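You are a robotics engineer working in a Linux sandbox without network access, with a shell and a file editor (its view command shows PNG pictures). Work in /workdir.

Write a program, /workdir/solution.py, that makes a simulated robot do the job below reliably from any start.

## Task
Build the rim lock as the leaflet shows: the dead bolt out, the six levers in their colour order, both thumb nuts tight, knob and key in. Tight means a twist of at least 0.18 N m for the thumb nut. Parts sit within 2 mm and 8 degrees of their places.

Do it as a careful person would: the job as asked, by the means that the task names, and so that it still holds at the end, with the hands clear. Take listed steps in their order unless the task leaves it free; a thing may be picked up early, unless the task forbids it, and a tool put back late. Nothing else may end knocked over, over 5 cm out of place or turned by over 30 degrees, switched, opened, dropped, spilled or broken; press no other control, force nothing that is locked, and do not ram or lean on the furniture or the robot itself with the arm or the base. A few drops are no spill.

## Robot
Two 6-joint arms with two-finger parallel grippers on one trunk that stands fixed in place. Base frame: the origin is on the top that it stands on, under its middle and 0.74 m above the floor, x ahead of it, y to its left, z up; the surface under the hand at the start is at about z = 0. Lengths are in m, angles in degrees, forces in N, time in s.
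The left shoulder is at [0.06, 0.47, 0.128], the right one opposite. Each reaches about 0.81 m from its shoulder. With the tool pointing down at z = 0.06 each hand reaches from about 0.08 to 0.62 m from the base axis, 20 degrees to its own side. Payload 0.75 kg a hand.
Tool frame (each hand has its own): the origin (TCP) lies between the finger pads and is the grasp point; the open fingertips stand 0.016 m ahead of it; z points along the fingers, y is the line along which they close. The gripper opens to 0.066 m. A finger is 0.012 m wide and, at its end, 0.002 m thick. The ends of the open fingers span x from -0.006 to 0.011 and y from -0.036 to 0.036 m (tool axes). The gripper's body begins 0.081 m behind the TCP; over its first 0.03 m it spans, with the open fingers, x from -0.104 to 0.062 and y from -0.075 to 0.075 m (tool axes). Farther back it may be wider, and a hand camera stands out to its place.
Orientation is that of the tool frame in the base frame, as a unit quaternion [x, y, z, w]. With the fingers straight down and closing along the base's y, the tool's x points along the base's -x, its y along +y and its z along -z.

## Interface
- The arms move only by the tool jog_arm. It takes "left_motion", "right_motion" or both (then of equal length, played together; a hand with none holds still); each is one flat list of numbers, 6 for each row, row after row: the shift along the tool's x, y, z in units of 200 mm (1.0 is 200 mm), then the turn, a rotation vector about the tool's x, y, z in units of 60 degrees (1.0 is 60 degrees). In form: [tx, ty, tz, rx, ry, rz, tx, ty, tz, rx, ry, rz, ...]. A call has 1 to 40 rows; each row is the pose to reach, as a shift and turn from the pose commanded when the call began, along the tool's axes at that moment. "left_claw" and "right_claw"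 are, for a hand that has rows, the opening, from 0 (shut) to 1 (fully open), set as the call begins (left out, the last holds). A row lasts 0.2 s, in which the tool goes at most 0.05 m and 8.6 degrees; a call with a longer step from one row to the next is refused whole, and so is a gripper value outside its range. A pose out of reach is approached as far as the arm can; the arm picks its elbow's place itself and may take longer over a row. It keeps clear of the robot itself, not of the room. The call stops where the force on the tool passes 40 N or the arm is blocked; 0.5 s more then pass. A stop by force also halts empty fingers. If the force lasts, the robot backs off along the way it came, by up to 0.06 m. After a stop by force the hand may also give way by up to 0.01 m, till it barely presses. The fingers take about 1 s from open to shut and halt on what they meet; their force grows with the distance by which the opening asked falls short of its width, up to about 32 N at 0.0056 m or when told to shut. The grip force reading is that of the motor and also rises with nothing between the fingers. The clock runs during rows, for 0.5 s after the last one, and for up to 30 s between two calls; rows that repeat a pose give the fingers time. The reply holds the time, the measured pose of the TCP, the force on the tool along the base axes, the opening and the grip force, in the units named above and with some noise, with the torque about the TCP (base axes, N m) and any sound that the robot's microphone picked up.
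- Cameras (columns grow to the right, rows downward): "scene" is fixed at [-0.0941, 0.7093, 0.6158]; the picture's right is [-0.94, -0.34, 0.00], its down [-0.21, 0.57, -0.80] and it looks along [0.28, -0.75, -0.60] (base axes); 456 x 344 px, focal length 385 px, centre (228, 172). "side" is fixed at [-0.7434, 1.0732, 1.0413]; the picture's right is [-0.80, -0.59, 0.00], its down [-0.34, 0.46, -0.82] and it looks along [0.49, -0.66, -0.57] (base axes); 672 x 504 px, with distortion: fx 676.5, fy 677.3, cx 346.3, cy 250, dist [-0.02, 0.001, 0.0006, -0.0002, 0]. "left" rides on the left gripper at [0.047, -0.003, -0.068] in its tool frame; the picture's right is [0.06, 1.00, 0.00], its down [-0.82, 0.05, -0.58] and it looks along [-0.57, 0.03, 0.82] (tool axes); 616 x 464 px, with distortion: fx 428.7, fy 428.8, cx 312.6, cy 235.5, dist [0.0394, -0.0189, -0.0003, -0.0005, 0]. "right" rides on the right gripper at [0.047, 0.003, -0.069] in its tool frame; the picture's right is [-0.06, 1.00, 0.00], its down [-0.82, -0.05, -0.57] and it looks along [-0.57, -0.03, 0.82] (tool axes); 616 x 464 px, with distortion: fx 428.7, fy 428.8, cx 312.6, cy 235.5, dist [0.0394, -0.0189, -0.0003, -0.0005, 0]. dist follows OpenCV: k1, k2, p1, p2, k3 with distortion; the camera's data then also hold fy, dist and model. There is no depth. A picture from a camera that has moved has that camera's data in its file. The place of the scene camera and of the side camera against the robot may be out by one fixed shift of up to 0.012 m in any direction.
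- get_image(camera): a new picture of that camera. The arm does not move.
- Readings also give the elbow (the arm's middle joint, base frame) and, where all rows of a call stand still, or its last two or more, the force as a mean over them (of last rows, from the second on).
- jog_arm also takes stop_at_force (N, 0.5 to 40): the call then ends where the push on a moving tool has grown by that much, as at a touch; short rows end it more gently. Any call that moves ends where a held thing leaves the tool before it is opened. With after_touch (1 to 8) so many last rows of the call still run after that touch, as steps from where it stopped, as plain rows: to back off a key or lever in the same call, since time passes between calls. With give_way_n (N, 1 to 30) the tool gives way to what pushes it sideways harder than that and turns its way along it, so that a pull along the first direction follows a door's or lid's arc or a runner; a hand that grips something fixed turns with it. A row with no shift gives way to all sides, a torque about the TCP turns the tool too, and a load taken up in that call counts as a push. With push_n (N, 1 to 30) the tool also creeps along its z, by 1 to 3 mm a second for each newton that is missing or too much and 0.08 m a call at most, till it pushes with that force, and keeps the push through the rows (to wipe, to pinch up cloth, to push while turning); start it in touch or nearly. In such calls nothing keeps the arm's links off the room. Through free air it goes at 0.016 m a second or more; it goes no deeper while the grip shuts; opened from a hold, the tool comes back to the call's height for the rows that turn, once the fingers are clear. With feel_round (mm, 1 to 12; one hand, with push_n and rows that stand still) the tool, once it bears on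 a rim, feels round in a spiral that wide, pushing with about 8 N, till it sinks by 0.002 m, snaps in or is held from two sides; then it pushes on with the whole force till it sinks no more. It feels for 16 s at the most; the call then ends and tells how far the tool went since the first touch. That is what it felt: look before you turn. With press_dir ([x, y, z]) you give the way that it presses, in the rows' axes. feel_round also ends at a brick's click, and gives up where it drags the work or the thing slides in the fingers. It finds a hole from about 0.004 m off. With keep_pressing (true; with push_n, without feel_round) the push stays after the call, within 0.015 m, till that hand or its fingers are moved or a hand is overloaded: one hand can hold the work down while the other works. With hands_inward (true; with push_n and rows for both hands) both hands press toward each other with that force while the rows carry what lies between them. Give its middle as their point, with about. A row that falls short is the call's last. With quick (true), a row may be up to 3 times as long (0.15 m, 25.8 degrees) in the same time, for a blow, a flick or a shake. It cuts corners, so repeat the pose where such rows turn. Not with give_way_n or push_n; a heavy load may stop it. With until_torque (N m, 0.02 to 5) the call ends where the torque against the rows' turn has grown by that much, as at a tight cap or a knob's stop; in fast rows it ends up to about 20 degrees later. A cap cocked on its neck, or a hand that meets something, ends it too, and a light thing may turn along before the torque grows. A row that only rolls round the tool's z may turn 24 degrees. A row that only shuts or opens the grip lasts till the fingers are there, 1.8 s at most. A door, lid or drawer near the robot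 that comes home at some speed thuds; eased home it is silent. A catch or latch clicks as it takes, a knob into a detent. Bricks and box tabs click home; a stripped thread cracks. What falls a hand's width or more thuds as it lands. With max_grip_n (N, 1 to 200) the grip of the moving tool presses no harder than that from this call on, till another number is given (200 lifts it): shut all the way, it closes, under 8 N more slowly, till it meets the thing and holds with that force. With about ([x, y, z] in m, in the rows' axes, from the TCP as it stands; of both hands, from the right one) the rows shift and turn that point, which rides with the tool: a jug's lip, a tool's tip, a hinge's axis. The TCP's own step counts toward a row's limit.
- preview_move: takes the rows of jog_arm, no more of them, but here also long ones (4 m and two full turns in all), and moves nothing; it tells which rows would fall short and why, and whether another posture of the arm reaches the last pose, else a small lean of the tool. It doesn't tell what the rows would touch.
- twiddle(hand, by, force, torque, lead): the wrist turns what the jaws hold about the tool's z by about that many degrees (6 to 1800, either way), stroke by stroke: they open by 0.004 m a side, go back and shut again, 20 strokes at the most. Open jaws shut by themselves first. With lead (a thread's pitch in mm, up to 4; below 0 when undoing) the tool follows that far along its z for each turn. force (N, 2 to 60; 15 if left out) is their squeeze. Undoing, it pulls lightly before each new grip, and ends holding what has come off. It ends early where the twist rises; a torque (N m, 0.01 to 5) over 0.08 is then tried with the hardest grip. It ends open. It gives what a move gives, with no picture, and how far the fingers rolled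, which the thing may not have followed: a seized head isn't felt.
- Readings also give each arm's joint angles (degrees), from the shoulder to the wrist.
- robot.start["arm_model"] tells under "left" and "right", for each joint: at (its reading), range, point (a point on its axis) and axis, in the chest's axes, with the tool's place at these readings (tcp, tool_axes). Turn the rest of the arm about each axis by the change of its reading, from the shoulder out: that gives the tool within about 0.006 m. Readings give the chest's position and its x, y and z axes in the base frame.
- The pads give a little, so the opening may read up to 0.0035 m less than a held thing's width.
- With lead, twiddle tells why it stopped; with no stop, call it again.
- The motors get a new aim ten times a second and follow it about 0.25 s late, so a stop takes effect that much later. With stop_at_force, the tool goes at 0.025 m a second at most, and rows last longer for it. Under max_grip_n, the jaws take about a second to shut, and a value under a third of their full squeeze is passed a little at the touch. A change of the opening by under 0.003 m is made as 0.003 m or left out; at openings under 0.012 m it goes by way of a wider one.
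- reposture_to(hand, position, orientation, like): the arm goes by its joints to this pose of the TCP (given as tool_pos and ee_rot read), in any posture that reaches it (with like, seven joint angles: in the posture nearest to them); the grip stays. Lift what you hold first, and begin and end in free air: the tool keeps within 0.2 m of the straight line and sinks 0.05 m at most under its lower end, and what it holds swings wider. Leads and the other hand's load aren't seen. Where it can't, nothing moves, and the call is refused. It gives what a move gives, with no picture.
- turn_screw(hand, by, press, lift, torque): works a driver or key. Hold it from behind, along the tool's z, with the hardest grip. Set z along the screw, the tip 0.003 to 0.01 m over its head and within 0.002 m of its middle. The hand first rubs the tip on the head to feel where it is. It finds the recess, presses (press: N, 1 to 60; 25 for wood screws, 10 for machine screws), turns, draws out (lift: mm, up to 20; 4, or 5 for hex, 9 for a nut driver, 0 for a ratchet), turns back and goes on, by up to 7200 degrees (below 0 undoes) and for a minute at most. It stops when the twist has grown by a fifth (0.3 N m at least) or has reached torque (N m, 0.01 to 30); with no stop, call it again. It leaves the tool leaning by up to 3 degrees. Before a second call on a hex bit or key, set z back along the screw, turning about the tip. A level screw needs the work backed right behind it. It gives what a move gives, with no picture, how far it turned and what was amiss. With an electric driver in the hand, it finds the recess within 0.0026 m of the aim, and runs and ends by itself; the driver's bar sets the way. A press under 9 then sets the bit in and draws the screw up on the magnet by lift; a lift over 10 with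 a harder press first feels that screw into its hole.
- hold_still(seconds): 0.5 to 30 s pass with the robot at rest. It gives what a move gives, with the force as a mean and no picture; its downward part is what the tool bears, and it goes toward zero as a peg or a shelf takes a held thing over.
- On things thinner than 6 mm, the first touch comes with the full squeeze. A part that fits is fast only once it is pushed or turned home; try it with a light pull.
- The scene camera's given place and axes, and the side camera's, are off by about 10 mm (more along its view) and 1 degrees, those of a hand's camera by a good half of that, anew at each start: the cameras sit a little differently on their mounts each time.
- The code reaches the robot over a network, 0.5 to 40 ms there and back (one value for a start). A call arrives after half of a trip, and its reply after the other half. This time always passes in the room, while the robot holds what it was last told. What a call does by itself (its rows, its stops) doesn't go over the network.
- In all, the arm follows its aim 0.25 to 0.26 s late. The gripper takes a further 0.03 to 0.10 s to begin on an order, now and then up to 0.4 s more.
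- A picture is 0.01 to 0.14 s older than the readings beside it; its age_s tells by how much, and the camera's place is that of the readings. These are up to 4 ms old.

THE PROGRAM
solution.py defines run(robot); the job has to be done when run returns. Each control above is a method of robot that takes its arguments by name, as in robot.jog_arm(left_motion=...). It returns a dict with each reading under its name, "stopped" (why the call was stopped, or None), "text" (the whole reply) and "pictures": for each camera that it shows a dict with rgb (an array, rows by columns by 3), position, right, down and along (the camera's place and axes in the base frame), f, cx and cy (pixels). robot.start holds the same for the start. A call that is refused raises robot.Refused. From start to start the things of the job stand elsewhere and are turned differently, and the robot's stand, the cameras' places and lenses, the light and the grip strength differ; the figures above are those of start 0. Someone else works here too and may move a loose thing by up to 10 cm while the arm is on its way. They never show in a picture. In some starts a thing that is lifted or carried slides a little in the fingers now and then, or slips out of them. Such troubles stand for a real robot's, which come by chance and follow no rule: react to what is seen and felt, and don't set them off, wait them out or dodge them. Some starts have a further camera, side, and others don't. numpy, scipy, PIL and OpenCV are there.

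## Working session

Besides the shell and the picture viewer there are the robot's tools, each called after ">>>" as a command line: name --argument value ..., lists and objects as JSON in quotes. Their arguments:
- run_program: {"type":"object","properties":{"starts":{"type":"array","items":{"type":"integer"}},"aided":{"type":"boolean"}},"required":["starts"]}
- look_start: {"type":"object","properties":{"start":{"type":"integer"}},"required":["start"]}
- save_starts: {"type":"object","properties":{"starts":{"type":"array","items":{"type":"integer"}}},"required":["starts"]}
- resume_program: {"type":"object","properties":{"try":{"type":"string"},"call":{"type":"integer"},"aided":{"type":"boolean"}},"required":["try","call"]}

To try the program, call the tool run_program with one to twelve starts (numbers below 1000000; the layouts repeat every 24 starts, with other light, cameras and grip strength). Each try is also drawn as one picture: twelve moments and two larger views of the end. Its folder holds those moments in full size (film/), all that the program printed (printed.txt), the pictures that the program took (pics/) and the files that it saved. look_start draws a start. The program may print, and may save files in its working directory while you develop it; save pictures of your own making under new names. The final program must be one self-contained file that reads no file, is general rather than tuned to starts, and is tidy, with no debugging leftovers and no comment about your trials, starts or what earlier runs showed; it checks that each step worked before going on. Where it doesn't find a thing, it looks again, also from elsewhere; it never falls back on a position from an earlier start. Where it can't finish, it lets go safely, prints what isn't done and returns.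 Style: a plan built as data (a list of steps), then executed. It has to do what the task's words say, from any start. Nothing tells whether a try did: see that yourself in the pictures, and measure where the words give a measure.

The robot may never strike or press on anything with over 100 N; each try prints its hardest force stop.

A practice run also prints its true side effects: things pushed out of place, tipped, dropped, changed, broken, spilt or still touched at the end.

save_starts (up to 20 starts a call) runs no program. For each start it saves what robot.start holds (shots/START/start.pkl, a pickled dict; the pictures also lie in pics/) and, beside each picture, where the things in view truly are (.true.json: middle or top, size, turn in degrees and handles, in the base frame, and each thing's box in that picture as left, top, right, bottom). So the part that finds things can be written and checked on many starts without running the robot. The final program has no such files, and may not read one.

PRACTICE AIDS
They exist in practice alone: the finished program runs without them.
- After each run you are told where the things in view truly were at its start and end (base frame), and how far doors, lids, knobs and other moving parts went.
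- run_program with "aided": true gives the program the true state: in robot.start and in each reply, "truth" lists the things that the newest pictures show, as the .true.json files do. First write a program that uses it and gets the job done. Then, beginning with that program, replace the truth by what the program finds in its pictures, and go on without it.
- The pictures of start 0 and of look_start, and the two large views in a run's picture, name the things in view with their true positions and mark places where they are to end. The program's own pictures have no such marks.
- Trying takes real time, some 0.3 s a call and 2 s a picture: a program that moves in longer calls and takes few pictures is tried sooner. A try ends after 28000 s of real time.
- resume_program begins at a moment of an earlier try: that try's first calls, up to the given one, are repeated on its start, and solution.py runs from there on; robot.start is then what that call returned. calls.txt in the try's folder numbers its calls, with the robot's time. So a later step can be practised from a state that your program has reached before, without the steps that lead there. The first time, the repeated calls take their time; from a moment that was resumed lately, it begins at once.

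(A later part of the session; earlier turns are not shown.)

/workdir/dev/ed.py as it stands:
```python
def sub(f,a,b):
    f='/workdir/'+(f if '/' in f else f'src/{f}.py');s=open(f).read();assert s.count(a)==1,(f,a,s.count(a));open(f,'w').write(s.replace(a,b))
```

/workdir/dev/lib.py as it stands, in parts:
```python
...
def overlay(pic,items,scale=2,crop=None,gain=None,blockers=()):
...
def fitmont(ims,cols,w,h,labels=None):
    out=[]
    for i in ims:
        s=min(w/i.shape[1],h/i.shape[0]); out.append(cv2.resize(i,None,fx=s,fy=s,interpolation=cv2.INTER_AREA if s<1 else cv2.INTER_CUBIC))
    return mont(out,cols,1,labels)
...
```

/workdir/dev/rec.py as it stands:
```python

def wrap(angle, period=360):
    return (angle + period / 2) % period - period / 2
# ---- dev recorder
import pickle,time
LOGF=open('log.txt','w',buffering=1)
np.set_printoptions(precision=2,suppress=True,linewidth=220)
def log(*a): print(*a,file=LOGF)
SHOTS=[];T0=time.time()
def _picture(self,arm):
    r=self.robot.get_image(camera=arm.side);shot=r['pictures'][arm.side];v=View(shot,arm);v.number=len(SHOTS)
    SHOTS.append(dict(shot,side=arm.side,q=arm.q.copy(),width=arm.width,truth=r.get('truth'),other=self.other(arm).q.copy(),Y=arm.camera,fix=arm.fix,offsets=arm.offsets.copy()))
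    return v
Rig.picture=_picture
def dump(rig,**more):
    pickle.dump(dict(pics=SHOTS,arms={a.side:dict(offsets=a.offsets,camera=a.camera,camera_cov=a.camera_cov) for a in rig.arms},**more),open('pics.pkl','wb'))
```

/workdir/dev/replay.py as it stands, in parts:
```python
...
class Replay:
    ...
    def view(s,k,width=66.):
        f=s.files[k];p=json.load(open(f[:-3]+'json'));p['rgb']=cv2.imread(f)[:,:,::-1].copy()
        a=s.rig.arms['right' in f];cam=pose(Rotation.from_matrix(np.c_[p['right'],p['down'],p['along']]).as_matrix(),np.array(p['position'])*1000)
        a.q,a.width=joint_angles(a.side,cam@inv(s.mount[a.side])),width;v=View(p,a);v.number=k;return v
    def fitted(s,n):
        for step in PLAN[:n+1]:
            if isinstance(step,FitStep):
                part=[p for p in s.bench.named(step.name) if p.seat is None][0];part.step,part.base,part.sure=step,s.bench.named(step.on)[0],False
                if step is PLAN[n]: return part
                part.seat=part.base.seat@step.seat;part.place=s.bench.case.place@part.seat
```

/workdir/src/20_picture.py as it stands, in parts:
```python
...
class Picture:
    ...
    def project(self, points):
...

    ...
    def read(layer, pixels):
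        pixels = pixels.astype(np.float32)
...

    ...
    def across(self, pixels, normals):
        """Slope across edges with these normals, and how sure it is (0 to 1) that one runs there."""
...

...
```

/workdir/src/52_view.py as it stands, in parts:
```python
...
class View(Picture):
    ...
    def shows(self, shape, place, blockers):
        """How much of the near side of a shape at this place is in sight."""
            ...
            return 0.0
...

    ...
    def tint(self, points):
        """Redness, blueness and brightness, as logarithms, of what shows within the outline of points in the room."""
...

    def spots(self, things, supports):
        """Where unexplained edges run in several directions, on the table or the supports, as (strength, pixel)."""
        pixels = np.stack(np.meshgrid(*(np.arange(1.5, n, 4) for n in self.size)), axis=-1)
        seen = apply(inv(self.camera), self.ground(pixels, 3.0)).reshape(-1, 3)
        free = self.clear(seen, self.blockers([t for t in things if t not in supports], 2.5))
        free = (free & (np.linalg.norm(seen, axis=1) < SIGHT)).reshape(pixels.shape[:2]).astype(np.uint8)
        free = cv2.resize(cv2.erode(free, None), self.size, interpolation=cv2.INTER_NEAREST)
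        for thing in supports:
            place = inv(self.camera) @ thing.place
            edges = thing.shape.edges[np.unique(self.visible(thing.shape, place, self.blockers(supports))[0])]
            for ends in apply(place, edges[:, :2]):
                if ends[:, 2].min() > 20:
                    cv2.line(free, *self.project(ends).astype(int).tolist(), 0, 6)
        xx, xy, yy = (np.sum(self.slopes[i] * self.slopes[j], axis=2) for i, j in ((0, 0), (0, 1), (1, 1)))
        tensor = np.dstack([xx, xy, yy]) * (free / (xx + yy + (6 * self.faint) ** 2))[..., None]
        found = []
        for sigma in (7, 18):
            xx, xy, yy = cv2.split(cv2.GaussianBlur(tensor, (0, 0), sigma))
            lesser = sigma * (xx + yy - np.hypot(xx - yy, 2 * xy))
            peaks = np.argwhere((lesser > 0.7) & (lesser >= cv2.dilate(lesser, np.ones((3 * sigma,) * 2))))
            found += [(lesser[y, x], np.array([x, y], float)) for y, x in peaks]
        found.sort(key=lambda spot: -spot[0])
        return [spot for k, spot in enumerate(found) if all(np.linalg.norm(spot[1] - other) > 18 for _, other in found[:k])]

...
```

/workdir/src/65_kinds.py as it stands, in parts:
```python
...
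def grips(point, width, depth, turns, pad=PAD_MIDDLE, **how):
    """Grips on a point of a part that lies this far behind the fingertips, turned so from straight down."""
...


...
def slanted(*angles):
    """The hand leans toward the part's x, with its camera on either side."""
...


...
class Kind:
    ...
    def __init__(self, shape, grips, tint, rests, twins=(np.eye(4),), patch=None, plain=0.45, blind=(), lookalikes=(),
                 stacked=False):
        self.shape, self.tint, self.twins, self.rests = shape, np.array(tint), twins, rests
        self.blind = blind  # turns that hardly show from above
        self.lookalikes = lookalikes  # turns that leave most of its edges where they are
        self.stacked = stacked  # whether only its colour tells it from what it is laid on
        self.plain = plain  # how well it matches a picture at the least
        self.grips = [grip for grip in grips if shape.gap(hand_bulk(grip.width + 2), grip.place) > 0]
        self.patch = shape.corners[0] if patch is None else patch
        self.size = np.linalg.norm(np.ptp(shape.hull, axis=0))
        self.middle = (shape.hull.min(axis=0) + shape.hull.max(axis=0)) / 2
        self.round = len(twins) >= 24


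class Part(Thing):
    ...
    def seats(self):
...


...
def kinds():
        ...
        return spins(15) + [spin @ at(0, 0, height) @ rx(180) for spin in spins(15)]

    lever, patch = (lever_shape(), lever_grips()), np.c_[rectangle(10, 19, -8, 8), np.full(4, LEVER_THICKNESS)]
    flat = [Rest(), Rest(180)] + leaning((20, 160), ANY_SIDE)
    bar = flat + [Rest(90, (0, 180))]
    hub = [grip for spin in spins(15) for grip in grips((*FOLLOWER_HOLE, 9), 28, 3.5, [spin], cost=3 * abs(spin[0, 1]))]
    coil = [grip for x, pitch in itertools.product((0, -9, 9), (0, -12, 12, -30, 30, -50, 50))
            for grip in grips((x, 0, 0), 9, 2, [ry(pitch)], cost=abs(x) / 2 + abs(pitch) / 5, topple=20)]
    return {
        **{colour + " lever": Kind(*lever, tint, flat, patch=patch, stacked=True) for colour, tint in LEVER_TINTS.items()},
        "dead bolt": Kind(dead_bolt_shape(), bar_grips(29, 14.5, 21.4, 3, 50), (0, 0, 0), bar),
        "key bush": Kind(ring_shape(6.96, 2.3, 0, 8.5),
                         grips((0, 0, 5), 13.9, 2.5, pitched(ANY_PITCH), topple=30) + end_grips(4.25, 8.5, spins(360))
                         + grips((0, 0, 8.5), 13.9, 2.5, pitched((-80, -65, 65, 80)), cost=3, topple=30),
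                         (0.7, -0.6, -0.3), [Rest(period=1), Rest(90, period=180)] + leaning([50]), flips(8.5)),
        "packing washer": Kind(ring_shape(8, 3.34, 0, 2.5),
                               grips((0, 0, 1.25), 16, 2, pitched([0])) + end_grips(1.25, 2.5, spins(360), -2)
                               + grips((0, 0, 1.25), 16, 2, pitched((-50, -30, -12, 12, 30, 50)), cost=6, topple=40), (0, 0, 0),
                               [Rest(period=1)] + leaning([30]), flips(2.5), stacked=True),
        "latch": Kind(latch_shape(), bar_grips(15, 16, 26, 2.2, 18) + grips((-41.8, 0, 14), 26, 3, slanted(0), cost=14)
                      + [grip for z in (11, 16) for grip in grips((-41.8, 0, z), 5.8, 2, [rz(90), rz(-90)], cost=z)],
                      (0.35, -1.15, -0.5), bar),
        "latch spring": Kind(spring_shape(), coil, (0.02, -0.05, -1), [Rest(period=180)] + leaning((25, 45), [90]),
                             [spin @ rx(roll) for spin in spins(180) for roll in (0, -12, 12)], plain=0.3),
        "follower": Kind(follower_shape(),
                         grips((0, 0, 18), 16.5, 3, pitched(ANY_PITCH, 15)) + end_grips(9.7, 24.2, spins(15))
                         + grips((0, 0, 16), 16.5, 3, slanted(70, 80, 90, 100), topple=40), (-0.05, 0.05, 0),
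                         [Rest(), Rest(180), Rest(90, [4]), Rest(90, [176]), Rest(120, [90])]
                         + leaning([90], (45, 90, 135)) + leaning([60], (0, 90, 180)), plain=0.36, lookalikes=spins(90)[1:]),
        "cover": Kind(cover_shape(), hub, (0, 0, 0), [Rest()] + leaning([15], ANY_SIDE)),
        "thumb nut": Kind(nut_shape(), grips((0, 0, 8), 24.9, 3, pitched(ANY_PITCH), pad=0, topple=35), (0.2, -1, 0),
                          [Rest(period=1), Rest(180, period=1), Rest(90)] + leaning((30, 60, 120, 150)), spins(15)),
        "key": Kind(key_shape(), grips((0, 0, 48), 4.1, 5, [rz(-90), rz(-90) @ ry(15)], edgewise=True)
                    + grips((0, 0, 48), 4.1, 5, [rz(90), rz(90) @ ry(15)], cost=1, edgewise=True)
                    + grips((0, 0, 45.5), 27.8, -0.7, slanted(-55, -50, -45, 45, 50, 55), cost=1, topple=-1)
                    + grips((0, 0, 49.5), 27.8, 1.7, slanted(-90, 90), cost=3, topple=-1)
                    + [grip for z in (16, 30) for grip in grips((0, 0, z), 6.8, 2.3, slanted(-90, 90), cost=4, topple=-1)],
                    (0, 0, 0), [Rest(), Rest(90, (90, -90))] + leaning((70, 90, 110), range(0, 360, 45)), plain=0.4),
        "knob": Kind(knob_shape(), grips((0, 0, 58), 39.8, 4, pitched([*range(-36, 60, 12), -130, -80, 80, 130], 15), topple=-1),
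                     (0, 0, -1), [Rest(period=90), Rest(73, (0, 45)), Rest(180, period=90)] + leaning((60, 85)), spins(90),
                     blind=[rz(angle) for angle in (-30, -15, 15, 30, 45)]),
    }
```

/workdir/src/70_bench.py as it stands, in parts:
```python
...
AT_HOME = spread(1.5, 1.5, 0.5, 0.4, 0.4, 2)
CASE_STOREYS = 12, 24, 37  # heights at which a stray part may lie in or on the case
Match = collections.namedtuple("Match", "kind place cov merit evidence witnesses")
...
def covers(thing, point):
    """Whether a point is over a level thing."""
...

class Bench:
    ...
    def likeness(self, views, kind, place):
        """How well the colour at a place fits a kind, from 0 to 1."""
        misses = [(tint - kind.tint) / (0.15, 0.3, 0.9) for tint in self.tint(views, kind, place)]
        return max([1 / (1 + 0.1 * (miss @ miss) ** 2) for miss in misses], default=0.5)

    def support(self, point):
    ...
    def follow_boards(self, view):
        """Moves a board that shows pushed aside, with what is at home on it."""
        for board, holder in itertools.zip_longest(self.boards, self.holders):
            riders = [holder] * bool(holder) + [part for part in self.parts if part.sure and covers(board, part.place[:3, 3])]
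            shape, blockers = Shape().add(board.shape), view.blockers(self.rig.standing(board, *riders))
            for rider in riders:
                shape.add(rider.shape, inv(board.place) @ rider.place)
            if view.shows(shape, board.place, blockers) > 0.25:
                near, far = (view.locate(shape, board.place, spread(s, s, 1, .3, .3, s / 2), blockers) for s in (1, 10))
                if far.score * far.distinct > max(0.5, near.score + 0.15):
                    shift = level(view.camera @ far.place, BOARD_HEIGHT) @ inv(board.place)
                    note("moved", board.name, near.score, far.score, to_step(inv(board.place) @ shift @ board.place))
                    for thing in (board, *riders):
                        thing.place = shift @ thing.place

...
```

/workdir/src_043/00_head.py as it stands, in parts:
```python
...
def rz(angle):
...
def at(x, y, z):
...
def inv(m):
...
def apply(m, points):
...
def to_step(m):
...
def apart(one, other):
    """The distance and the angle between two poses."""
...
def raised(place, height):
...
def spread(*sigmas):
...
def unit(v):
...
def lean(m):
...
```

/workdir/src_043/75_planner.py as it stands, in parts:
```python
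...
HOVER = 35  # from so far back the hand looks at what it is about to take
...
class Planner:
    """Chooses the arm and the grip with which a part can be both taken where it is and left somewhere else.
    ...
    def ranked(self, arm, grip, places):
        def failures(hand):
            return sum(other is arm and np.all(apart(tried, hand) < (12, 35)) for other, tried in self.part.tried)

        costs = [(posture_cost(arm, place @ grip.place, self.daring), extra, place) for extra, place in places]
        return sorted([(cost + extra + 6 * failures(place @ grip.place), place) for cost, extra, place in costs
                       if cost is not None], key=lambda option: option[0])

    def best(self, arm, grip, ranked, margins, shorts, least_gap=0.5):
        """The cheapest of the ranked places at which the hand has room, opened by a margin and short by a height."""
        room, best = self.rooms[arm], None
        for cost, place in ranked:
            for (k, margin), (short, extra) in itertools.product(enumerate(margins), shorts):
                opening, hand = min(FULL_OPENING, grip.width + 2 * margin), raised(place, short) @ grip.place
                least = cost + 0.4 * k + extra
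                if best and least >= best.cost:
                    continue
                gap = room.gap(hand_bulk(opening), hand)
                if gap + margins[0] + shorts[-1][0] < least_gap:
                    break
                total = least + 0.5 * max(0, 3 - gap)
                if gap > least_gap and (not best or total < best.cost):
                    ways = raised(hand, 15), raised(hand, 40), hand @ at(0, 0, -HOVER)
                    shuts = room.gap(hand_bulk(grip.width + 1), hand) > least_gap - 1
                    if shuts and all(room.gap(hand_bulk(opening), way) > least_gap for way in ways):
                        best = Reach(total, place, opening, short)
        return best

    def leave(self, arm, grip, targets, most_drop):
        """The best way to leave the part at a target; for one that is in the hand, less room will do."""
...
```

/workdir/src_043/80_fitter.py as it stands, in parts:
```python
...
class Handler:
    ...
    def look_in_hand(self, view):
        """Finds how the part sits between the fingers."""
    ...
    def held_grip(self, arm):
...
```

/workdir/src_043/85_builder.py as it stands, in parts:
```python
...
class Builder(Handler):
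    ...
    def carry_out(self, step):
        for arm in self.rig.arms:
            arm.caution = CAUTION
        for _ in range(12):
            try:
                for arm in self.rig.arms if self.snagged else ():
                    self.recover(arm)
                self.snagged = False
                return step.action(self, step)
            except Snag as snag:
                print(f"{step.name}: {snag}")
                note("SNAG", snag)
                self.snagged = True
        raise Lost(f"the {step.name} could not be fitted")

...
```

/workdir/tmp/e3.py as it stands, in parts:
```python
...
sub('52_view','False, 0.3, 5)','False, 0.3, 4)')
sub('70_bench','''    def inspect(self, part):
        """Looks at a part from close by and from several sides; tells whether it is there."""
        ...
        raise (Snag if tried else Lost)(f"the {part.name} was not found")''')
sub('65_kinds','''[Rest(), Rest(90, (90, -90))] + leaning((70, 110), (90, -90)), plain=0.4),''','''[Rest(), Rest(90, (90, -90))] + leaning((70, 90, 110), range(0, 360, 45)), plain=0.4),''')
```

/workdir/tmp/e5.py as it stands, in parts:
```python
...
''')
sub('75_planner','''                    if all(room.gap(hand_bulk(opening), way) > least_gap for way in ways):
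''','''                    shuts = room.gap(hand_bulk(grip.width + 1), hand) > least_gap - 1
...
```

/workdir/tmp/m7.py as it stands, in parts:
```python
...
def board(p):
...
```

```bash
cd /workdir && cat src/50_arm.py && cat dev/replay.py tmp/t47.py tmp/t48.py tmp/t49.py
```

```text
# ---------------------------------------------------------------- arms

class Snag(Exception):
    """Something went wrong that another go may mend."""


class Lost(Exception):
    """Something went wrong that no further go will mend."""


FULL_OPENING = 66.0
CAUTION = 3  # room to spare between the hand and the robot's body, until the robot asks for more
RETREATS = [at(0, 0, 0)] * 2 + [at(*apply(rz(way), (far, 0, far / 2))) for far in (4, 10) for way in range(0, 360, 60)]
JOINT_SCATTER = 0.15  # of the place where a joint comes to rest
STICKY = np.array([1, 1, 1, 0, 0, 1], bool)  # joints whose friction holds them while others move
JOINT_SETS = [np.flatnonzero((a, b, c, 1, 1, d)) for a, b, c, d in itertools.product((0, 1), repeat=4)]


class Arm:
    """Drives one arm in a closed loop on its readings.  Its poses are true ones, as far as they are calibrated."""

    def __init__(self, rig, side):
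        self.rig, self.side = rig, side
        self.offsets = np.zeros(15)  # shift of the shoulder, zeros of the joints, step from the tool to the hand
        self.fix = np.eye(4)  # what the last picture adds to that
        # A joint stands while its aim leads it by less than a dead band: the band's middle and half width.
        self.band = np.array([(0, 0.27), (-1.0, 0.72), (-0.45, 0.42), (0, 0.1), (0, 0.15), (0, 0.4)])
        self.band_cov = np.array([spread(*s) for s in ((.1, .1), (.5, .2), (.3, .12), (.05, .03), (.1, .05), (.1, .1))])
        self.q = self.aim = self.width = self.force = self.twist = None
        self.camera = self.camera_cov = None  # the camera in the hand, as its pictures of the fingers have it
        self.held = self.in_hand = self.hold_width = None
        self.gripping = False
        self.caution = CAUTION

    def read(self, reply):
        q = np.array(reply[self.side + "_joint angles"])[[0, 1, 3, 4, 5, 6]] * JOINT_SIGN[self.side]
        tool = pose(Rotation.from_quat(reply[self.side + "_ee_rot"]).as_matrix(),
                    np.array(reply[self.side + "_tool_pos"]) * 1000)
        frames, weights = links(self.side, q), np.repeat([1 / 0.1, 1 / 0.06], 3)
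        rates = joint_rates(frames, frames[-1]) * weights[:, None]
        miss = to_step(inv(frames[-1]) @ tool) * weights
        self.q = q + np.linalg.solve(rates.T @ rates + np.eye(6) / 0.03 ** 2, rates.T @ miss)
        self.width = reply[self.side + "_grip_width"] * 1000
        self.force = np.array(reply[self.side + "_contact_force"])
        self.twist = -tool[:3, 2] @ reply[self.side + "_wrist_torque"]

    def chain(self, q):
        """The true frames of the links and of the hand, for a reading."""
        frames = [at(*self.offsets[:3]) @ f for f in links(self.side, q + self.offsets[3:9])]
        return frames[:6] + [frames[6] @ from_step(self.offsets[9:])]

    @property
    def hand(self):
        return self.fix @ self.chain(self.q)[-1]

    @property
    def lost_hold(self):
        return self.width < self.hold_width - min(3, self.hold_width / 2)

    def bulk(self, opening=None):
        """The hand, at least as wide as this opening, with what it holds."""
        shape = Shape().add(hand_bulk(round(max(self.width, opening or 0))))
        return shape.add(self.held.shape, self.in_hand, edges=False) if self.held else shape

    def joints_for(self, hand):
        tool = at(*-self.offsets[:3]) @ inv(self.fix) @ hand @ inv(from_step(self.offsets[9:]))
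        q = joint_angles(self.side, tool)
        return None if q is None else q - self.offsets[3:9]

    def room_at(self, q):
        """Roughly how many degrees or millimetres a posture is from the limits of the joints and of the robot's body."""
        return -np.inf if q is None else min(joint_room(q), base_room(self.side, q) - self.caution)

    def take_aim(self):
        """Makes the robot's own aim a known one, with the arm staying where it is or as near to that as it may."""
        self.doubt_sag(0.15)
        for shift in RETREATS:
            tool = shift @ tool_pose(self.side, self.q + self.band[:, 0])
            self.aim = joint_angles(self.side, tool)
            with contextlib.suppress(Snag):
                if not self.rig.call("reposture_to", hand=self.side, position=(tool[:3, 3] / 1000).tolist(),
                                     orientation=Rotation.from_matrix(tool[:3, :3]).as_quat().tolist())["stopped"]:
                    return
        raise Snag("the arm takes no aim where it is")

    def play(self, aims, opening=None, **options):
        """Sends aims for the joints, one row each."""
        back = inv(tool_pose(self.side, self.aim))
        rows = [to_step(back @ tool_pose(self.side, aim)) / np.repeat([200, 60], 3) for aim in aims]
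        options[self.side + "_motion"] = np.ravel(rows).tolist()
        if opening is not None:
            options[self.side + "_claw"] = float(np.clip(opening / FULL_OPENING, 0, 1))
            self.gripping = opening == 0
        reply = self.rig.call("jog_arm", **options)
        self.aim = aims[-1]
        if reply["stopped"]:
            self.take_aim()
            if "until_torque" in options and "torque" in reply["stopped"]:
                return False
            raise Snag("the arm was stopped: " + str(reply["stopped"]))
        if "out of reach" in reply["text"]:
            self.caution += 4 * ("body" in reply["text"])
            self.take_aim()
            raise Snag("the arm could not follow its way")
        return True

    def roll(self, angle, stride, **options):
        """Turns the last joint to an angle in rows of a given stride; tells whether no torque ended that."""
        aims = np.linspace(self.aim, np.r_[self.aim[:5], angle], int(abs(angle - self.aim[5]) / stride) + 2)[1:]
        aims = np.vstack([aims, aims[-1:]])
        return all(self.play(aims[k:k + 40], **options) for k in range(0, len(aims), 40))

    def check_arrival(self):
        if np.abs(self.aim - self.band[:, 0] - self.q).max() > 4:
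            self.take_aim()
            raise Snag("the arm fell short of its aim")

    def doubt_sag(self, amount):
        self.band_cov[:, 0, 0] += (amount * np.array([0.3, 1, 0.7, 0.2, 0.5, 0.2])) ** 2

    def ways(self, change):
        return np.where(STICKY, np.sign(change), np.clip(change / 0.5, -1, 1))

    def aim_for(self, q, change):
        return q + self.band[:, 0] + self.ways(change) * self.band[:, 1]

    def learn_band(self, change, moved):
        """Takes in how far the aim leads each joint that went freely, or that should have gone and did not."""
        self.doubt_sag(0.03 + 0.01 * np.abs(moved[1:3]).sum())
        for j, way in enumerate(self.ways(change)):
            h = np.array([1, way])
            surprise = self.aim[j] - self.q[j] - h @ self.band[j]
            if not STICKY[j] or moved[j] * way > 0.08 or surprise * way > 0:
                gain = self.band_cov[j] @ h / (h @ self.band_cov[j] @ h + JOINT_SCATTER ** 2)
                self.band[j] += gain * np.clip(surprise, -0.8, 0.8)
                self.band_cov[j] -= np.outer(gain, h @ self.band_cov[j])

    def follow(self, path, pace=1.0, free=True, taut=False, **options):
        """Moves through joint postures; if taut, the joints first take up their slack, so that they start together."""
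        aims, before, last = [self.aim], self.q, self.q
        for q in path:
            change = np.where(np.abs(q - last) > 0.05, q - last, 0)
            if taut and q is path[0]:
                aims.append(self.aim_for(last, change))
            begin, end, last = aims[-1], self.aim_for(q, change), q
            coarse = [tool_pose(self.side, a) for a in np.linspace(begin, end, 7)]
            rows = 6 * np.max([apart(a, b) for a, b in zip(coarse, coarse[1:])], axis=0) / (45, 8) / pace
            aims += list(np.linspace(begin, end, int(np.ceil(rows.max() + 1e-6)) + 1)[1:])
        if len(aims) == 2 and np.abs(aims[1] - aims[0]).max() < 0.4:
            # the motors ignore so small a change, so slacken the shoulder's aim on the way
            aims.insert(1, aims[1] + [0, -0.4 if change[1] >= 0 else 0.4, 0, 0, 0, 0])
        aims += [aims[-1]] * (1 if len(aims) < 5 else 2)
        for k in range(1, len(aims), 20):
            self.play(aims[k:k + 20], **options)
        if free:
            self.learn_band(change, self.q - before)

    def glide(self, goal, pace=0.25, **options):
        """Moves the hand along a straight line."""
        path = [self.joints_for(hand) for hand in line(self.hand, goal)]
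        if min(map(joint_room, path)) < 0:
            raise Snag("a straight move leads out of reach")
        self.follow(path, pace, taut=True, **options)

    def lift(self, height, **options):
        """Raises the hand; close to the arm's base it backs off along its fingers instead."""
        goals = raised(self.hand, height), self.hand @ at(0, 0, -1.3 * height)
        self.glide(max(goals, key=lambda goal: min(8, self.room_at(self.joints_for(goal)))), **options)

    def work_fingers(self, opening, relax=True):
        """Opens or shuts the fingers; if relaxed first, no joint is then on the point of moving."""
        rest = self.q + self.band[:, 0] if relax else self.aim
        self.play([rest] * 3)
        self.play([rest] * 5, opening)

    def stir(self, tip, reach):
        """Wriggles a frame on the hand with the wrist, by up to reach in x, y and heading, while the arm bears on."""
        frames = self.chain(self.q)
        rates = joint_rates(frames, frames[-1] @ tip)[[0, 1, 5], 3:]
        turns = np.linspace(0, 1, 17)[1:]
        moves = np.sin(np.pi * turns) ** 0.7 * np.array([np.cos(17 * turns), np.sin(17 * turns), np.sin(11 * turns)])
        wrist = np.linalg.lstsq(rates, moves * np.array(reach)[:, None], rcond=0.02)[0].T
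        self.play([self.aim + np.r_[0, 0, 0, offset] for offset in wrist] + [self.aim])

    def feel(self, reach):
        """Has the robot feel round for a hole under what the hand holds, and press that down into it."""
        self.rig.call("jog_arm", push_n=5, feel_round=reach, press_dir=(-tool_pose(self.side, self.aim)[2, :3]).tolist(),
                      **{self.side + "_motion": [0.0] * 18})
        self.take_aim()

    def miss(self, goal, tip):
        """The step that is left for a frame on the hand, in the goal's axes."""
        return -to_step(inv(goal) @ self.hand @ tip)

    def posture_near(self, goal, tip, allowed):
        """A posture that takes a frame on the hand to a goal close by, with few joints: each adds its scatter."""
        frames = self.chain(self.q)
        rates = joint_rates(frames, frames[-1] @ tip) / np.array(allowed)[:, None]
        miss, options = self.miss(goal, tip) / allowed, []
        for chosen in JOINT_SETS:
            a, q = rates[:, chosen], self.q.copy()
            step = np.linalg.solve(a.T @ a + 0.05 * np.eye(len(chosen)), a.T @ miss)
            q[chosen] += step
            options.append((np.sum((a @ step - miss) ** 2) + np.sum((a * JOINT_SCATTER) ** 2), q))
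        return min(options, key=lambda option: option[0])[1]

    def nudge(self, goal, tip, allowed, press=0, **options):
        """Goes to a goal close by, and so far below it by the shoulder alone, which keeps a blocked hand from creeping."""
        q, frames = self.posture_near(goal, tip, allowed), self.chain(self.q)
        q[1] -= press / joint_rates(frames, at(*(frames[-1] @ tip)[:3, 3]))[2, 1]
        self.follow([q], pace=0.15, **options)

    def settle(self, goal, tip, allowed, goes=8, **options):
        """Nudges until the frame on the hand is as near the goal as allowed; tells whether it is."""
        for _ in range(goes):
            if np.all(np.abs(self.miss(goal, tip)) <= allowed):
                return True
            self.nudge(goal, tip, allowed, **options)
        return bool(np.all(np.abs(self.miss(goal, tip)) <= allowed))


# replay.py : offline state of a clean run.  R=Replay('043_start2015'); R.fitted(12); R.view(446)
exec(open('/workdir/dev/data.py').read())
exec(open('/workdir/dev/x_run.py').read().split('def state')[1].join(['def state','']).split('def _picture')[0],globals());CALLS=[0]
class Replay:
    def __init__(s,run):
        s.run=run;s.dir=next(d for d in (f'/workdir/keep/{run}/pics',f'/workdir/runs/{run}/pics',f'/workdir/keep/{run}') if glob.glob(d+'/*_left.png'))
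        rob=FakeRobot();rob.start=pickle.load(open(f'/workdir/shots/{run.split("start")[1]}/start.pkl','rb'))
        s.rig=rig=Rig(rob);s.bench=Bench(rig,PART_NAMES);s.builder=Builder(rig,s.bench)
        s.mount={a.side:inv(tool_pose(a.side,a.q))@Picture(rob.start['pictures'][a.side]).given for a in rig.arms}
        s.files={int(os.path.basename(f).split('_')[0]):f for f in glob.glob(s.dir+'/*.png')};s.files.pop(0)
        cache=f'/workdir/tmp/replay_{run}.pkl'
        if os.path.exists(cache): restore(rig,s.bench,pickle.load(open(cache,'rb')));return
        todo=sorted(s.files)
        def look(point,distance,arms=None,azimuths=None,pitches=None,unlike=()):
            v=s.view(todo[0]);H=v.arm.hand;want=rz(azimuths[0])@ry(pitches[0])@rx(180)
            if v.arm in arms and apart(H,want)[1]<12: todo.pop(0);return v
        rig.look=look
        for a in rig.arms: a.take_aim=lambda:None
        s.bench.survey();print('survey used up to',todo[0])
        del rig.look
        for a in rig.arms: del a.take_aim
        pickle.dump(state(rig,s.bench),open(cache,'wb'))
    def view(s,k,width=66.):
        f=s.files[k];p=json.load(open(f[:-3]+'json'));p['rgb']=cv2.imread(f)[:,:,::-1].copy()
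        a=s.rig.arms['right' in f];cam=pose(Rotation.from_matrix(np.c_[p['right'],p['down'],p['along']]).as_matrix(),np.array(p['position'])*1000)
        a.q,a.width=joint_angles(a.side,cam@inv(s.mount[a.side])),width;v=View(p,a);v.number=k;return v
    def fitted(s,n):
        for step in PLAN[:n+1]:
            if isinstance(step,FitStep):
                part=[p for p in s.bench.named(step.name) if p.seat is None][0];part.step,part.base,part.sure=step,s.bench.named(step.on)[0],False
                if step is PLAN[n]: return part
                part.seat=part.base.seat@step.seat;part.place=s.bench.case.place@part.seat
exec(open('/workdir/dev/replay.py').read())
import time
def note(*w):
    if w[0]=='moved': print(*w)
def go(R,part,idx,hint,guess=None):
    V=[]
    for k in idx:
        R.rig.look=lambda *a,**b:R.view(k);R.bench.look_for(part,None,None,V)
    part.place=guess;t=time.time()
    m=R.bench.search([part],V,np.array(hint,float)).get(part)
    print(idx,m and (apply(m.place,part.kind.middle),round(m.merit,2),m.witnesses),round(time.time()-t),flush=True)
    return V,m
def aimpoint(k,z):
    v=R.view(k);return v.ground(v.project(np.array([0,-.17,1.])),z)
if sys.argv[1]=='a':
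  R=Replay('043_start2015');part=R.fitted(12)
  T=at(327,-96,4.4)@rz(89)
  go(R,part,[446,448],T[:3,3],T);go(R,part,[456,459,462],T[:3,3])
  for idx in [464,468],[488,491],[504,507],[523,526],[545,548],[565,568],[577,580],[596,599],[608,612]: go(R,part,idx,aimpoint(idx[0],23))
if sys.argv[1]=='b':
  R=Replay('043_start2010');part=R.fitted(20);h=aimpoint(1067,15);ims=[]
  for idx in [1067,1072],[1067,1072,1074],[1081,1084,1087],[1092,1095],[1092,1095,1098,1100],[1114,1117],[1157,1159],[1211,1214]:
    V,m=go(R,part,idx,aimpoint(idx[0],20))
    if m: ims+=[overlay(v,[(part.shape,inv(v.camera)@m.place)],3,'auto') for v in V]
  cv2.imwrite('tmp/a.png',fitmont(ims[:12],6,250,250))
exec(open('/workdir/dev/replay.py').read())
def ribs(v,place):
    px=v.project(apply(inv(v.camera)@place,np.linspace((-13,0,0),(13,0,0),60)))
    return v.across(px[None],unit(px[-1:]-px[:1]))[1].mean()
R=Replay('043_start2015');part=R.fitted(12);ims=[]
for idx,h in ([446,448,450,454],(327,-96,4)),([456,459,462],(327,-96,4)),([504,507],(151,-68,44)),([523,526],(185,29,26)),([565,568],(148,-7,43)),([596,599],(145,-10,35)):
    V=[R.view(k) for k in idx]
    for v in V: v.discount(R.rig.standing(part))
    part.place=None;m=R.bench.search([part],V,np.array(h,float)).get(part)
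    if m:
        print(idx,m.place[:3,3],round(m.merit,2),np.round([ribs(v,m.place) for v in V],2),np.array(R.bench.tint(V,part.kind,m.place)).ravel())
        ims+=[overlay(v,[(part.shape,inv(v.camera)@m.place)],3,'auto') for v in V[:2]]
cv2.imwrite('tmp/a.png',fitmont(ims[:12],6,220,220))
for run in '041_start2012','041_start2004','041_start1031','041_start2008':
    rig,B,b=world(run,14);D=load(run);sp=B.named('latch spring')[0];out=[]
    for k,p in enumerate(D.pics):
        M=dict(p['places'])['latch spring']
        if p['width']>60 and M is not None and np.linalg.norm((M-sp.place)[:3,3])<4:
            v=OldView(D[k],rig)
            if v.shows(sp.shape,sp.place,v.blockers(rig.standing(sp)))>.5:
                a=ribs(v,M);v.discount(rig.standing(sp));out.append((round(a,2),round(ribs(v,M),2),round(v.observe(sp.shape,M,spread(1,1,1,2,2,2),v.blockers(rig.standing(sp)))[2].score,2)))
    print(run,np.array(out).tolist() and np.array(out).T)
exec(open('/workdir/dev/replay.py').read())
for run,n,idx in ('043_start2010',20,(1048,1051,1067,1072,1074,1084,1098,1117,1122)),('043_start2010',10,(375,379,383,396,399,411,414,427,430,443,446,474)),('043_start2015',12,(446,450,454,456,459,462,464,468)):
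  R=Replay(run);part=R.fitted(n);self=R.bench
  for k in idx:
    view=R.view(k)
    for board, holder in itertools.zip_longest(self.boards, self.holders):
            riders = [holder] * bool(holder) + [part for part in self.parts if part.sure and covers(board, part.place[:3, 3])]
            shape, blockers = Shape().add(board.shape), view.blockers(self.rig.standing(board, *riders))
            for rider in riders:
                shape.add(rider.shape, inv(board.place) @ rider.place)
            sh=view.shows(shape, board.place, blockers)
            if sh > 0.25:
                near, far = (view.locate(shape, board.place, spread(s, s, 1, .3, .3, s / 2), blockers) for s in (1, 10))
                if far.score>near.score+.05 or board is self.boards[0]: print(k,board.name,round(sh,2),round(np.linalg.norm(far.place[:3,3])),round(near.score,2),round(far.score,2),round(far.distinct,2),to_step(inv(board.place)@view.camera@far.place)[[0,1,5]])
```

```bash
cd /workdir && cat mk.sh; ls dev; cat dev/dev_run.py 2>/dev/null | head -150; cat dev/ed.py
```

```text
#!/bin/bash
# mk.sh LAST [run step]
cd /workdir
cat src/*.py dev/rec.py dev/x_run.py > solution.py
echo "LAST=$1" >> solution.py
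if [ -n "$2" ]; then echo "RESUME=('$2',$3)" >> solution.py; grep "==== step $3 " runs/$2/log.txt; else echo "RESUME=None" >> solution.py; fi
python3 -c "import ast;ast.parse(open('solution.py').read())"
base0.py
bias.py
cal0.py
data.py
ed.py
explore.py
ins.py
kin.py
lib.py
mont.py
nut.py
pv.py
rec.py
rel.py
replay.py
rig0.py
sm.py
tx.py
x_calib.py
x_ctl.py
x_ctl2.py
x_ctl3.py
x_fric.py
x_insp.py
x_key.py
x_nut.py
x_parts.py
x_prev.py
x_prev2.py
x_prev3.py
x_retake.py
x_run.py
x_shove.py
x_shove2.py
x_survey.py
def sub(f,a,b):
    f='/workdir/'+(f if '/' in f else f'src/{f}.py');s=open(f).read();assert s.count(a)==1,(f,a,s.count(a));open(f,'w').write(s.replace(a,b))
```

```bash
cd /workdir && cat dev/x_run.py dev/rec.py dev/mont.py; sed -n 1,200p src/40_models.py | grep -n "def spring_shape" -A14; grep -n "def key_shape" -A18 src/40_models.py
```

```text
import os,traceback
TN={'latch':'latch bolt'};SKIP=();CALLS=[0];PLAIN=set();TEXTS=open("texts.txt","w",buffering=1)
class Counted:
    def __init__(s,r): s._r=r;s.start=r.start;s.Refused=r.Refused;s.last=r.start
    def __getattr__(s,n):
        f=getattr(s._r,n)
        def g(**k):
            CALLS[0]+=1;r=f(**k);s.last=r
            t=' | '.join(l for l in r.get('text','').split('\n') if l.strip() and not l.startswith(('left_','right_','chest','time_s','left joints allow','right joints allow')))
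            TEXTS.write(f'{CALLS[0]} {n} {r.get("text")}\n')
            if n!='get_image' and (t not in PLAIN or r.get('stopped')): log('   call',CALLS[0],n,r.get('stopped'),t[:400]);PLAIN.add(t)
            return r
        return g
def note(*w): log(f'[{CALLS[0]} p{len(SHOTS)-1}]',*[round(float(x),2) if isinstance(x,(float,np.floating)) else x for x in w])
def state(rig,bench):
    idx={t:i for i,t in enumerate(rig.things)}
    return dict(calls=CALLS[0],cruise=rig.cruise,things=[(t.place,getattr(t,'cov',None),getattr(t,'sure',None),t.seat) for t in rig.things],
      arms=[{k:(idx.get(v) if k=='held' else v.copy() if isinstance(v,np.ndarray) else v) for k,v in a.__dict__.items() if k!='rig'} for a in rig.arms],
      grey=[bench.grey.get(a) for a in rig.arms],sightings=[(rig.arms.index(a),q,idx[t],h,i) for a,q,t,h,i in bench.sightings])
def restore(rig,bench,S):
    bench.case.shape=case_shape();CALLS[0]=S['calls'];rig.cruise=S['cruise']
    for t,(p,c,home,f) in zip(rig.things,S['things']):
        t.place=p
        if home is not None: t.cov,t.sure=c,home
        if isinstance(f,np.ndarray): t.seat=f
        elif f: t.seat=inv(S['things'][1][0])@p
    for h,b in zip(bench.holders,bench.boards): h.place=b.place
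    for a,d,g in zip(rig.arms,S['arms'],S['grey']):
        a.__dict__.update(d);a.held=None if d['held'] is None else rig.things[d['held']];bench.grey[a]=g
    bench.sightings=[(rig.arms[a],q,rig.things[t],h,i) for a,q,t,h,i in S['sightings']]
def _picture(self,arm):
    r=self.robot.get_image(camera=arm.side);shot=r['pictures'][arm.side];v=View(shot,arm);v.number=len(SHOTS)
    SHOTS.append(dict(shot,rgb=None,side=arm.side,q=arm.q.copy(),width=arm.width,truth=r.get('truth'),Y=arm.camera,cam=v.camera,call=CALLS[0],held=arm.held and (arm.held.name,arm.in_hand),places=[(t.name,t.place) for t in self.things]))
    return v
Rig.picture=_picture
def quick_nuts():
    def screw(self,arm,nut):
        arm.roll(min(arm.aim[5]+40,165),12);self.let_go(arm,34,arm.hand@arm.in_hand)
    Builder.screw=screw;old=Builder.seated
    def seated(self,step,part,views=()):
        if step.screwed and views: part.seat=raised(step.seat,5);return True
        return old(self,step,part,views)
    Builder.seated=seated
INJECT={};NOW=[None];RNG=np.random.default_rng();GAVE=[];_travel=Rig.travel
def _slippy(self,arm,goal,opening=None):
    if NOW[0] is None or not arm.held: return _travel(self,arm,goal,opening)
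    NOW[0]=None;self.park(self.other(arm));arm.fix=np.eye(4);path=self.way(arm,goal)
    i=int(np.argmax(np.abs(np.diff(path,axis=0)).max(1)));f=min(1,RNG.uniform(0,1.15));tilt=RNG.uniform(-12,12,2)
    H=arm.chain(path[i]+f*(path[i+1]-path[i]))[-1];q=arm.joints_for(raised(H,8)@rx(tilt[0])@ry(tilt[1]))
    arm.follow(path[:i+1]+[q if arm.room_at(q)>5 else arm.joints_for(H)]);note('INJECT',f,tilt,arm.hand[:3,3])
    arm.work_fingers(arm.width+6);arm.work_fingers(0);raise Snag('INJECT')
Rig.travel=_slippy
def run(robot):
    robot=Counted(robot);rig=Rig(robot);bench=Bench(rig,PART_NAMES);b=Builder(rig,bench);first=0
    try:
        if RESUME:
            first=RESUME[1];restore(rig,bench,pickle.load(open(f'/workdir/runs/{RESUME[0]}/state{first}.pkl','rb')))
        else:
            bench.survey()
            for t in rig.things[1:]: log(t.name,None if t.place is None else to_step(t.place))
        for k,step in list(enumerate(PLAN))[first:LAST]:
            if k in SKIP: continue
            pickle.dump(state(rig,bench),open(f'state{k}.pkl','wb'))
            log(f'==== step {k} {step.name} call {CALLS[0]} cpu {time.process_time():.0f} real {time.time()-T0:.0f}')
            NOW[0]=k if RNG.random()<INJECT.get(k,0) else None
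            try: b.carry_out(step)
            except Exception:
                log(traceback.format_exc());note('SNAG','GAVE UP');b.snagged=True;GAVE.append(k)
                if len(GAVE)>1: break
            for t in robot.last.get('truth') or []:
                if TN.get(step.name,step.name.replace(' lever','-marked lever')) in t['name']: log('  truth',t['name'],t['centre'],t['yaw'],t['tilt'])
        k=min(LAST,len(PLAN));pickle.dump(state(rig,bench),open(f'state{k}.pkl','wb'));log('==== step',k,'call',CALLS[0])
    except Exception:
        log(traceback.format_exc());b.snagged=True
    finally:
        dump(rig);b.withdraw();log('cpu',time.process_time(),'real',time.time()-T0)

def wrap(angle, period=360):
    return (angle + period / 2) % period - period / 2
# ---- dev recorder
import pickle,time
LOGF=open('log.txt','w',buffering=1)
np.set_printoptions(precision=2,suppress=True,linewidth=220)
def log(*a): print(*a,file=LOGF)
SHOTS=[];T0=time.time()
def _picture(self,arm):
    r=self.robot.get_image(camera=arm.side);shot=r['pictures'][arm.side];v=View(shot,arm);v.number=len(SHOTS)
    SHOTS.append(dict(shot,side=arm.side,q=arm.q.copy(),width=arm.width,truth=r.get('truth'),other=self.other(arm).q.copy(),Y=arm.camera,fix=arm.fix,offsets=arm.offsets.copy()))
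    return v
Rig.picture=_picture
def dump(rig,**more):
    pickle.dump(dict(pics=SHOTS,arms={a.side:dict(offsets=a.offsets,camera=a.camera,camera_cov=a.camera_cov) for a in rig.arms},**more),open('pics.pkl','wb'))
import sys,glob,cv2,numpy as np
run=sys.argv[1];ims=[]
for k in sys.argv[2:]:
    f=glob.glob(f'/workdir/runs/{run}/pics/{int(k):03d}_*.png')[0];im=cv2.imread(f);im=cv2.resize(im,(462,348),interpolation=cv2.INTER_AREA)
    cv2.putText(im,f.split('/')[-1],(5,20),0,0.7,(0,255,255),2);ims.append(im)
n=3 if len(ims)>4 else 2
while len(ims)%n: ims.append(ims[0]*0)
cv2.imwrite('/workdir/tmp/a.png',np.vstack([np.hstack(ims[i:i+n]) for i in range(0,len(ims),n)]))
162:def spring_shape():
163-    return Shape(vague=3.0).rod(0, 0, 4.4, -15, 15, place=ry(90))
164-
165-
166-def board_shape(length, width):
167-    """A board on the table, with the origin in the middle of its top."""
168-    return Shape().box(-length / 2, length / 2, -width / 2, width / 2, -BOARD_HEIGHT, 0)
169-
170-
171-def parts_board_shape():
172-    s = board_shape(219, 199.3).add(ring_shape(10.9, 5.25, 0, 36.3), at(-70.2, 62, 0))
173-    s.add(ring_shape(9.75, 6.6, 0, 4.4), at(73.9, 0, 0))
174-    for x, y in itertools.product((60, 82), (-62.4, -49.6)):
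175-        s.box(x - 2, x + 2, y - 1.5, y + 1.5, 0, 4.4)
176-    return s
149:def key_shape():
150-    upright = rz(90) @ rx(90)
151-    bit = np.array([(-2, 0.3), (-2, 9), (-12, 9), (-12, 5.6), (-10.5, 5.6), (-10.5, 3.6), (-12, 3.6), (-12, 0.3)])
152-    s = Shape().rod(0, 0, 3.38, 0, 38.6).prism(bit, -1.5, 1.5, place=upright)
153-    s.prism(rectangle(-13.9, 13.9, 38.6, 60.4, 8.95), -2.05, 2.05, place=upright)
154-    return s.rod(0, 52.5, 3.4, -2.05, 2.05, hole=True, place=upright)
155-
156-
157-def knob_shape():
158-    s = Shape().lathe(0, 0, [(18.7, 50.7), (19.9, 54.3), (19.9, 61.65), (17, 65.7), (8, 67.5)])
159-    return s.box(-3.34, 3.34, -3.34, 3.34, 0, 34.8).lathe(0, 0, [(8.8, 34.8), (7.1, 50.7)])
160-
161-
162-def spring_shape():
163-    return Shape(vague=3.0).rod(0, 0, 4.4, -15, 15, place=ry(90))
164-
165-
166-def board_shape(length, width):
167-    """A board on the table, with the origin in the middle of its top."""
```

```bash
cd /workdir && cat > tmp/e50.py <<'EOF'
exec(open('dev/ed.py').read())
sub('52_view','''    def spots(self, things, supports):''','''    def ribs(self, points):
        """How much of a line of points in the room is crossed by edges."""
        pixels = self.project(apply(inv(self.camera), points))
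        return self.across(pixels[None], unit(pixels[-1:] - pixels[:1]))[1].mean()

    def spots(self, things, supports):''')
sub('70_bench','''        """How well the colour at a place fits a kind, from 0 to 1."""
        misses = [(tint - kind.tint) / (0.15, 0.3, 0.9) for tint in self.tint(views, kind, place)]
        return max([1 / (1 + 0.1 * (miss @ miss) ** 2) for miss in misses], default=0.5)
''','''        """How well the colour at a place fits a kind, from 0 to 1; from close by, a spring also has to show its coils."""
        misses = [(tint - kind.tint) / (0.15, 0.3, 0.9) for tint in self.tint(views, kind, place)]
        ribs = [view.ribs(apply(place, SPRING_AXIS)) for view in views if kind.coiled and apart(view.camera, place)[0] < 290]
        return max([1 / (1 + 0.1 * (miss @ miss) ** 2) for miss in misses], default=0.5) * min(1, 0.3 + 2 * max(ribs, default=1))
''')
sub('65_kinds','''                 stacked=False):''','''                 stacked=False, coiled=False):''')
sub('65_kinds','''self.shape, self.tint, self.twins, self.rests = shape, np.array(tint), twins, rests''','''self.shape, self.tint, self.twins, self.rests, self.coiled = shape, np.array(tint), twins, rests, coiled''')
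sub('65_kinds','''for roll in (0, -12, 12)], plain=0.3),''','''for roll in (0, -12, 12)], plain=0.3, coiled=True),''')
sub('70_bench','''CASE_STOREYS = 12''','''SPRING_AXIS = np.linspace((-13, 0, 0), (13, 0, 0), 60)
CASE_STOREYS = 12''')
sub('70_bench','''            riders = [holder] * bool(holder) + [part for part in self.parts if part.sure and covers(board, part.place[:3, 3])]
            shape, blockers''','''            riders = [holder] * bool(holder) + [part for part in self.parts if part.sure and covers(board, part.place[:3, 3])]
            shape, blockers''')
sub('70_bench','''            if view.shows(shape, board.place, blockers) > 0.25:''','''            if apart(view.camera, board.place)[0] < 400 and view.shows(shape, board.place, blockers) > 0.25:''')
EOF
python3 tmp/e50.py; grep -n "sure" src/*.py | grep -v "20_pic"; python3 tmp/t47.py a
```

```text
src/25_chart.py:5:    """Pictures laid flat on a level plane, as maps of how surely an edge of each direction runs there."""
src/25_chart.py:34:        for sure in (clean / (clean + faint ** 2) * valid * view.read(view.trust, view.project(seen))).astype(np.float32):
src/25_chart.py:35:            sure = cv2.GaussianBlur(cv2.dilate(sure, np.ones((2, 2), np.uint8), anchor=(0, 0)), (0, 0), 0.7)
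src/25_chart.py:36:            sure = cv2.warpAffine(sure, np.float32([[1, 0, 0.5], [0, 1, 0.5]]), sure.shape)
src/25_chart.py:37:            maps.append((sure - 0.7 * cv2.GaussianBlur(sure, (0, 0), 6)) * valid)
src/65_kinds.py:91:        self.sure = False  # whether it is still thought to lie at its place
src/70_bench.py:166:                part.place, part.cov, part.sure = board.place @ home, AT_HOME, True
src/70_bench.py:283:            sure = [part for part, match in self.assign(parts, matches).items() if match.merit > part.kind.plain + lead]
src/70_bench.py:284:            if goes and view.clear(apply(inv(view.camera), view.ground(pixel[None])), view.blockers(sure, 8)[1:])[0]:
src/70_bench.py:285:                kinds_left, goes = {part.kind: 0 for part in parts if part not in sure}, goes - 1
src/70_bench.py:286:                matches += filter(None, [self.identify(views, view, pixel, kind, known + sure) for kind in kinds_left])
src/70_bench.py:308:            riders = [holder] * bool(holder) + [part for part in self.parts if part.sure and covers(board, part.place[:3, 3])]
src/85_builder.py:202:        if not part.sure:
src/85_builder.py:209:        part.sure = False
[446, 448] (array([324.28, -96.86,   1.7 ]), np.float64(0.42), np.int64(2)) 1
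[456, 459, 462] (array([324.94, -98.95,   1.98]), np.float64(0.57), np.int64(3)) 2
[464, 468] (array([327.94, -99.43,   1.93]), np.float64(0.52), np.int64(1)) 9
[488, 491] None 5
[504, 507] (array([151.73, -68.14,  44.  ]), np.float64(0.34), np.int64(1)) 10
[523, 526] (array([317.51, -91.18,  10.71]), np.float64(0.42), np.int64(1)) 7
[545, 548] None 7
[565, 568] (array([202.69,  20.89,  38.42]), np.float64(0.28), np.int64(1)) 5
[577, 580] None 2
[596, 599] None 4
[608, 612] None 6
```

```bash
cd /workdir && cat > tmp/e51.py <<'EOF'
exec(open('dev/ed.py').read())
sub('65_kinds','''                    + [grip for z in (16, 30) for grip in grips((0, 0, z), 6.8, 2.3, slanted(-90, 90), cost=4, topple=-1)],
''','''                    + shaft,
''')
sub('65_kinds','''cost=3, topple=-1)
                    + shaft,''','''cost=3, topple=-1) + shaft,''')
sub('65_kinds','''    return {
        **{colour''','''    shaft = [grip for z, roll, side in itertools.product((16, 30), (0, -35, 35, -70, 70), slanted(-90, 90))
             for grip in grips((0, 0, z), 6.8, 2.3, [rz(roll) @ side], cost=4 + abs(roll) / 35, topple=-1)]
    return {
        **{colour''')
sub('75_planner','''ways = raised(hand, 15), raised(hand, 40), hand @ at(0, 0, -HOVER)''','''ways = raised(hand, 15), raised(hand, 40), *[hand @ at(0, 0, -back) for back in (11, 23, HOVER)]''')
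sub('75_planner','''cost + extra + 6 * failures''','''cost + extra + 9 * failures''')
sub('85_builder','''        for _ in range(12):
            try:''','''        for _ in range(18):
            try:''')
EOF
python3 tmp/e51.py; cat > tmp/t50.py <<'EOF'
exec(open('/workdir/dev/replay.py').read())
def note(*w): print(*w)
R=Replay('043_start2015');part=R.fitted(12)
print([k for k in R.files if 420<k<450])
v=R.view(433,8.0);arm=v.arm;ims=[]
print(to_step(arm.hand),180-lean(arm.hand))
for g in part.kind.grips[:3]:
    arm.held,arm.in_hand,arm.hold_width=part,inv(g.place),8.0;part.cov,part.grip=spread(.3,.3,.3,.5,.5,.5),g
    R.builder.look_in_hand(v);hg=R.builder.held_grip(arm);print(g.pitch,hg.pitch,hg.slant)
    lv=Planner(R.rig,R.bench,part).leave(arm,hg,part.seats(),5.5);print(lv and (lv.cost,lv.opening,lv.short))
    ims.append(overlay(v,[(part.shape,inv(arm.camera)@arm.in_hand)],2,'auto'))
cv2.imwrite('tmp/a.png',fitmont(ims,3,400,400))
EOF
python3 tmp/t50.py; sed -n 425,440p runs/043_start2015/calls.txt | cut -c1-200
```

```text
[422, 446, 425, 434, 433, 448]
[ 205.9    23.88   44.56 -120.71  122.86  -15.04] 12.246872985805254
in hand 0.5428998515648908 80 [ 0.01 -0.11  0.08 -0.69  4.17 -0.14]
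-0.0 4.17308478195438 4.228292621197539
(np.float64(0.5463588513043132), 15, 0)
in hand 0.5088093106616297 53 [ 0.23 -0.62 -0.2  -0.07 -1.25  0.71]
-12.0 -13.251940048989265 13.252197491801212
(np.float64(1.7323961497192597), 15, 1.5)
in hand 0.5584462486072677 78 [-0.06 -0.47 -0.41  1.25 -6.53  0.33]
12.0 5.474886966483723 5.601213437804887
(np.float64(0.7147964483232242), 15, 0)
425 795.2 s jog_arm
426 795.2 s get_image
427 797.7 s jog_arm
428 799.0 s jog_arm
429 800.1 s jog_arm
430 801.1 s jog_arm
431 802.0 s jog_arm
432 802.9 s jog_arm
433 804.0 s jog_arm
434 805.0 s jog_arm
435 806.1 s jog_arm
436 807.0 s jog_arm
437 807.8 s reposture_to
438 808.5 s reposture_to
439 810.9 s jog_arm
440 813.6 s jog_arm
```

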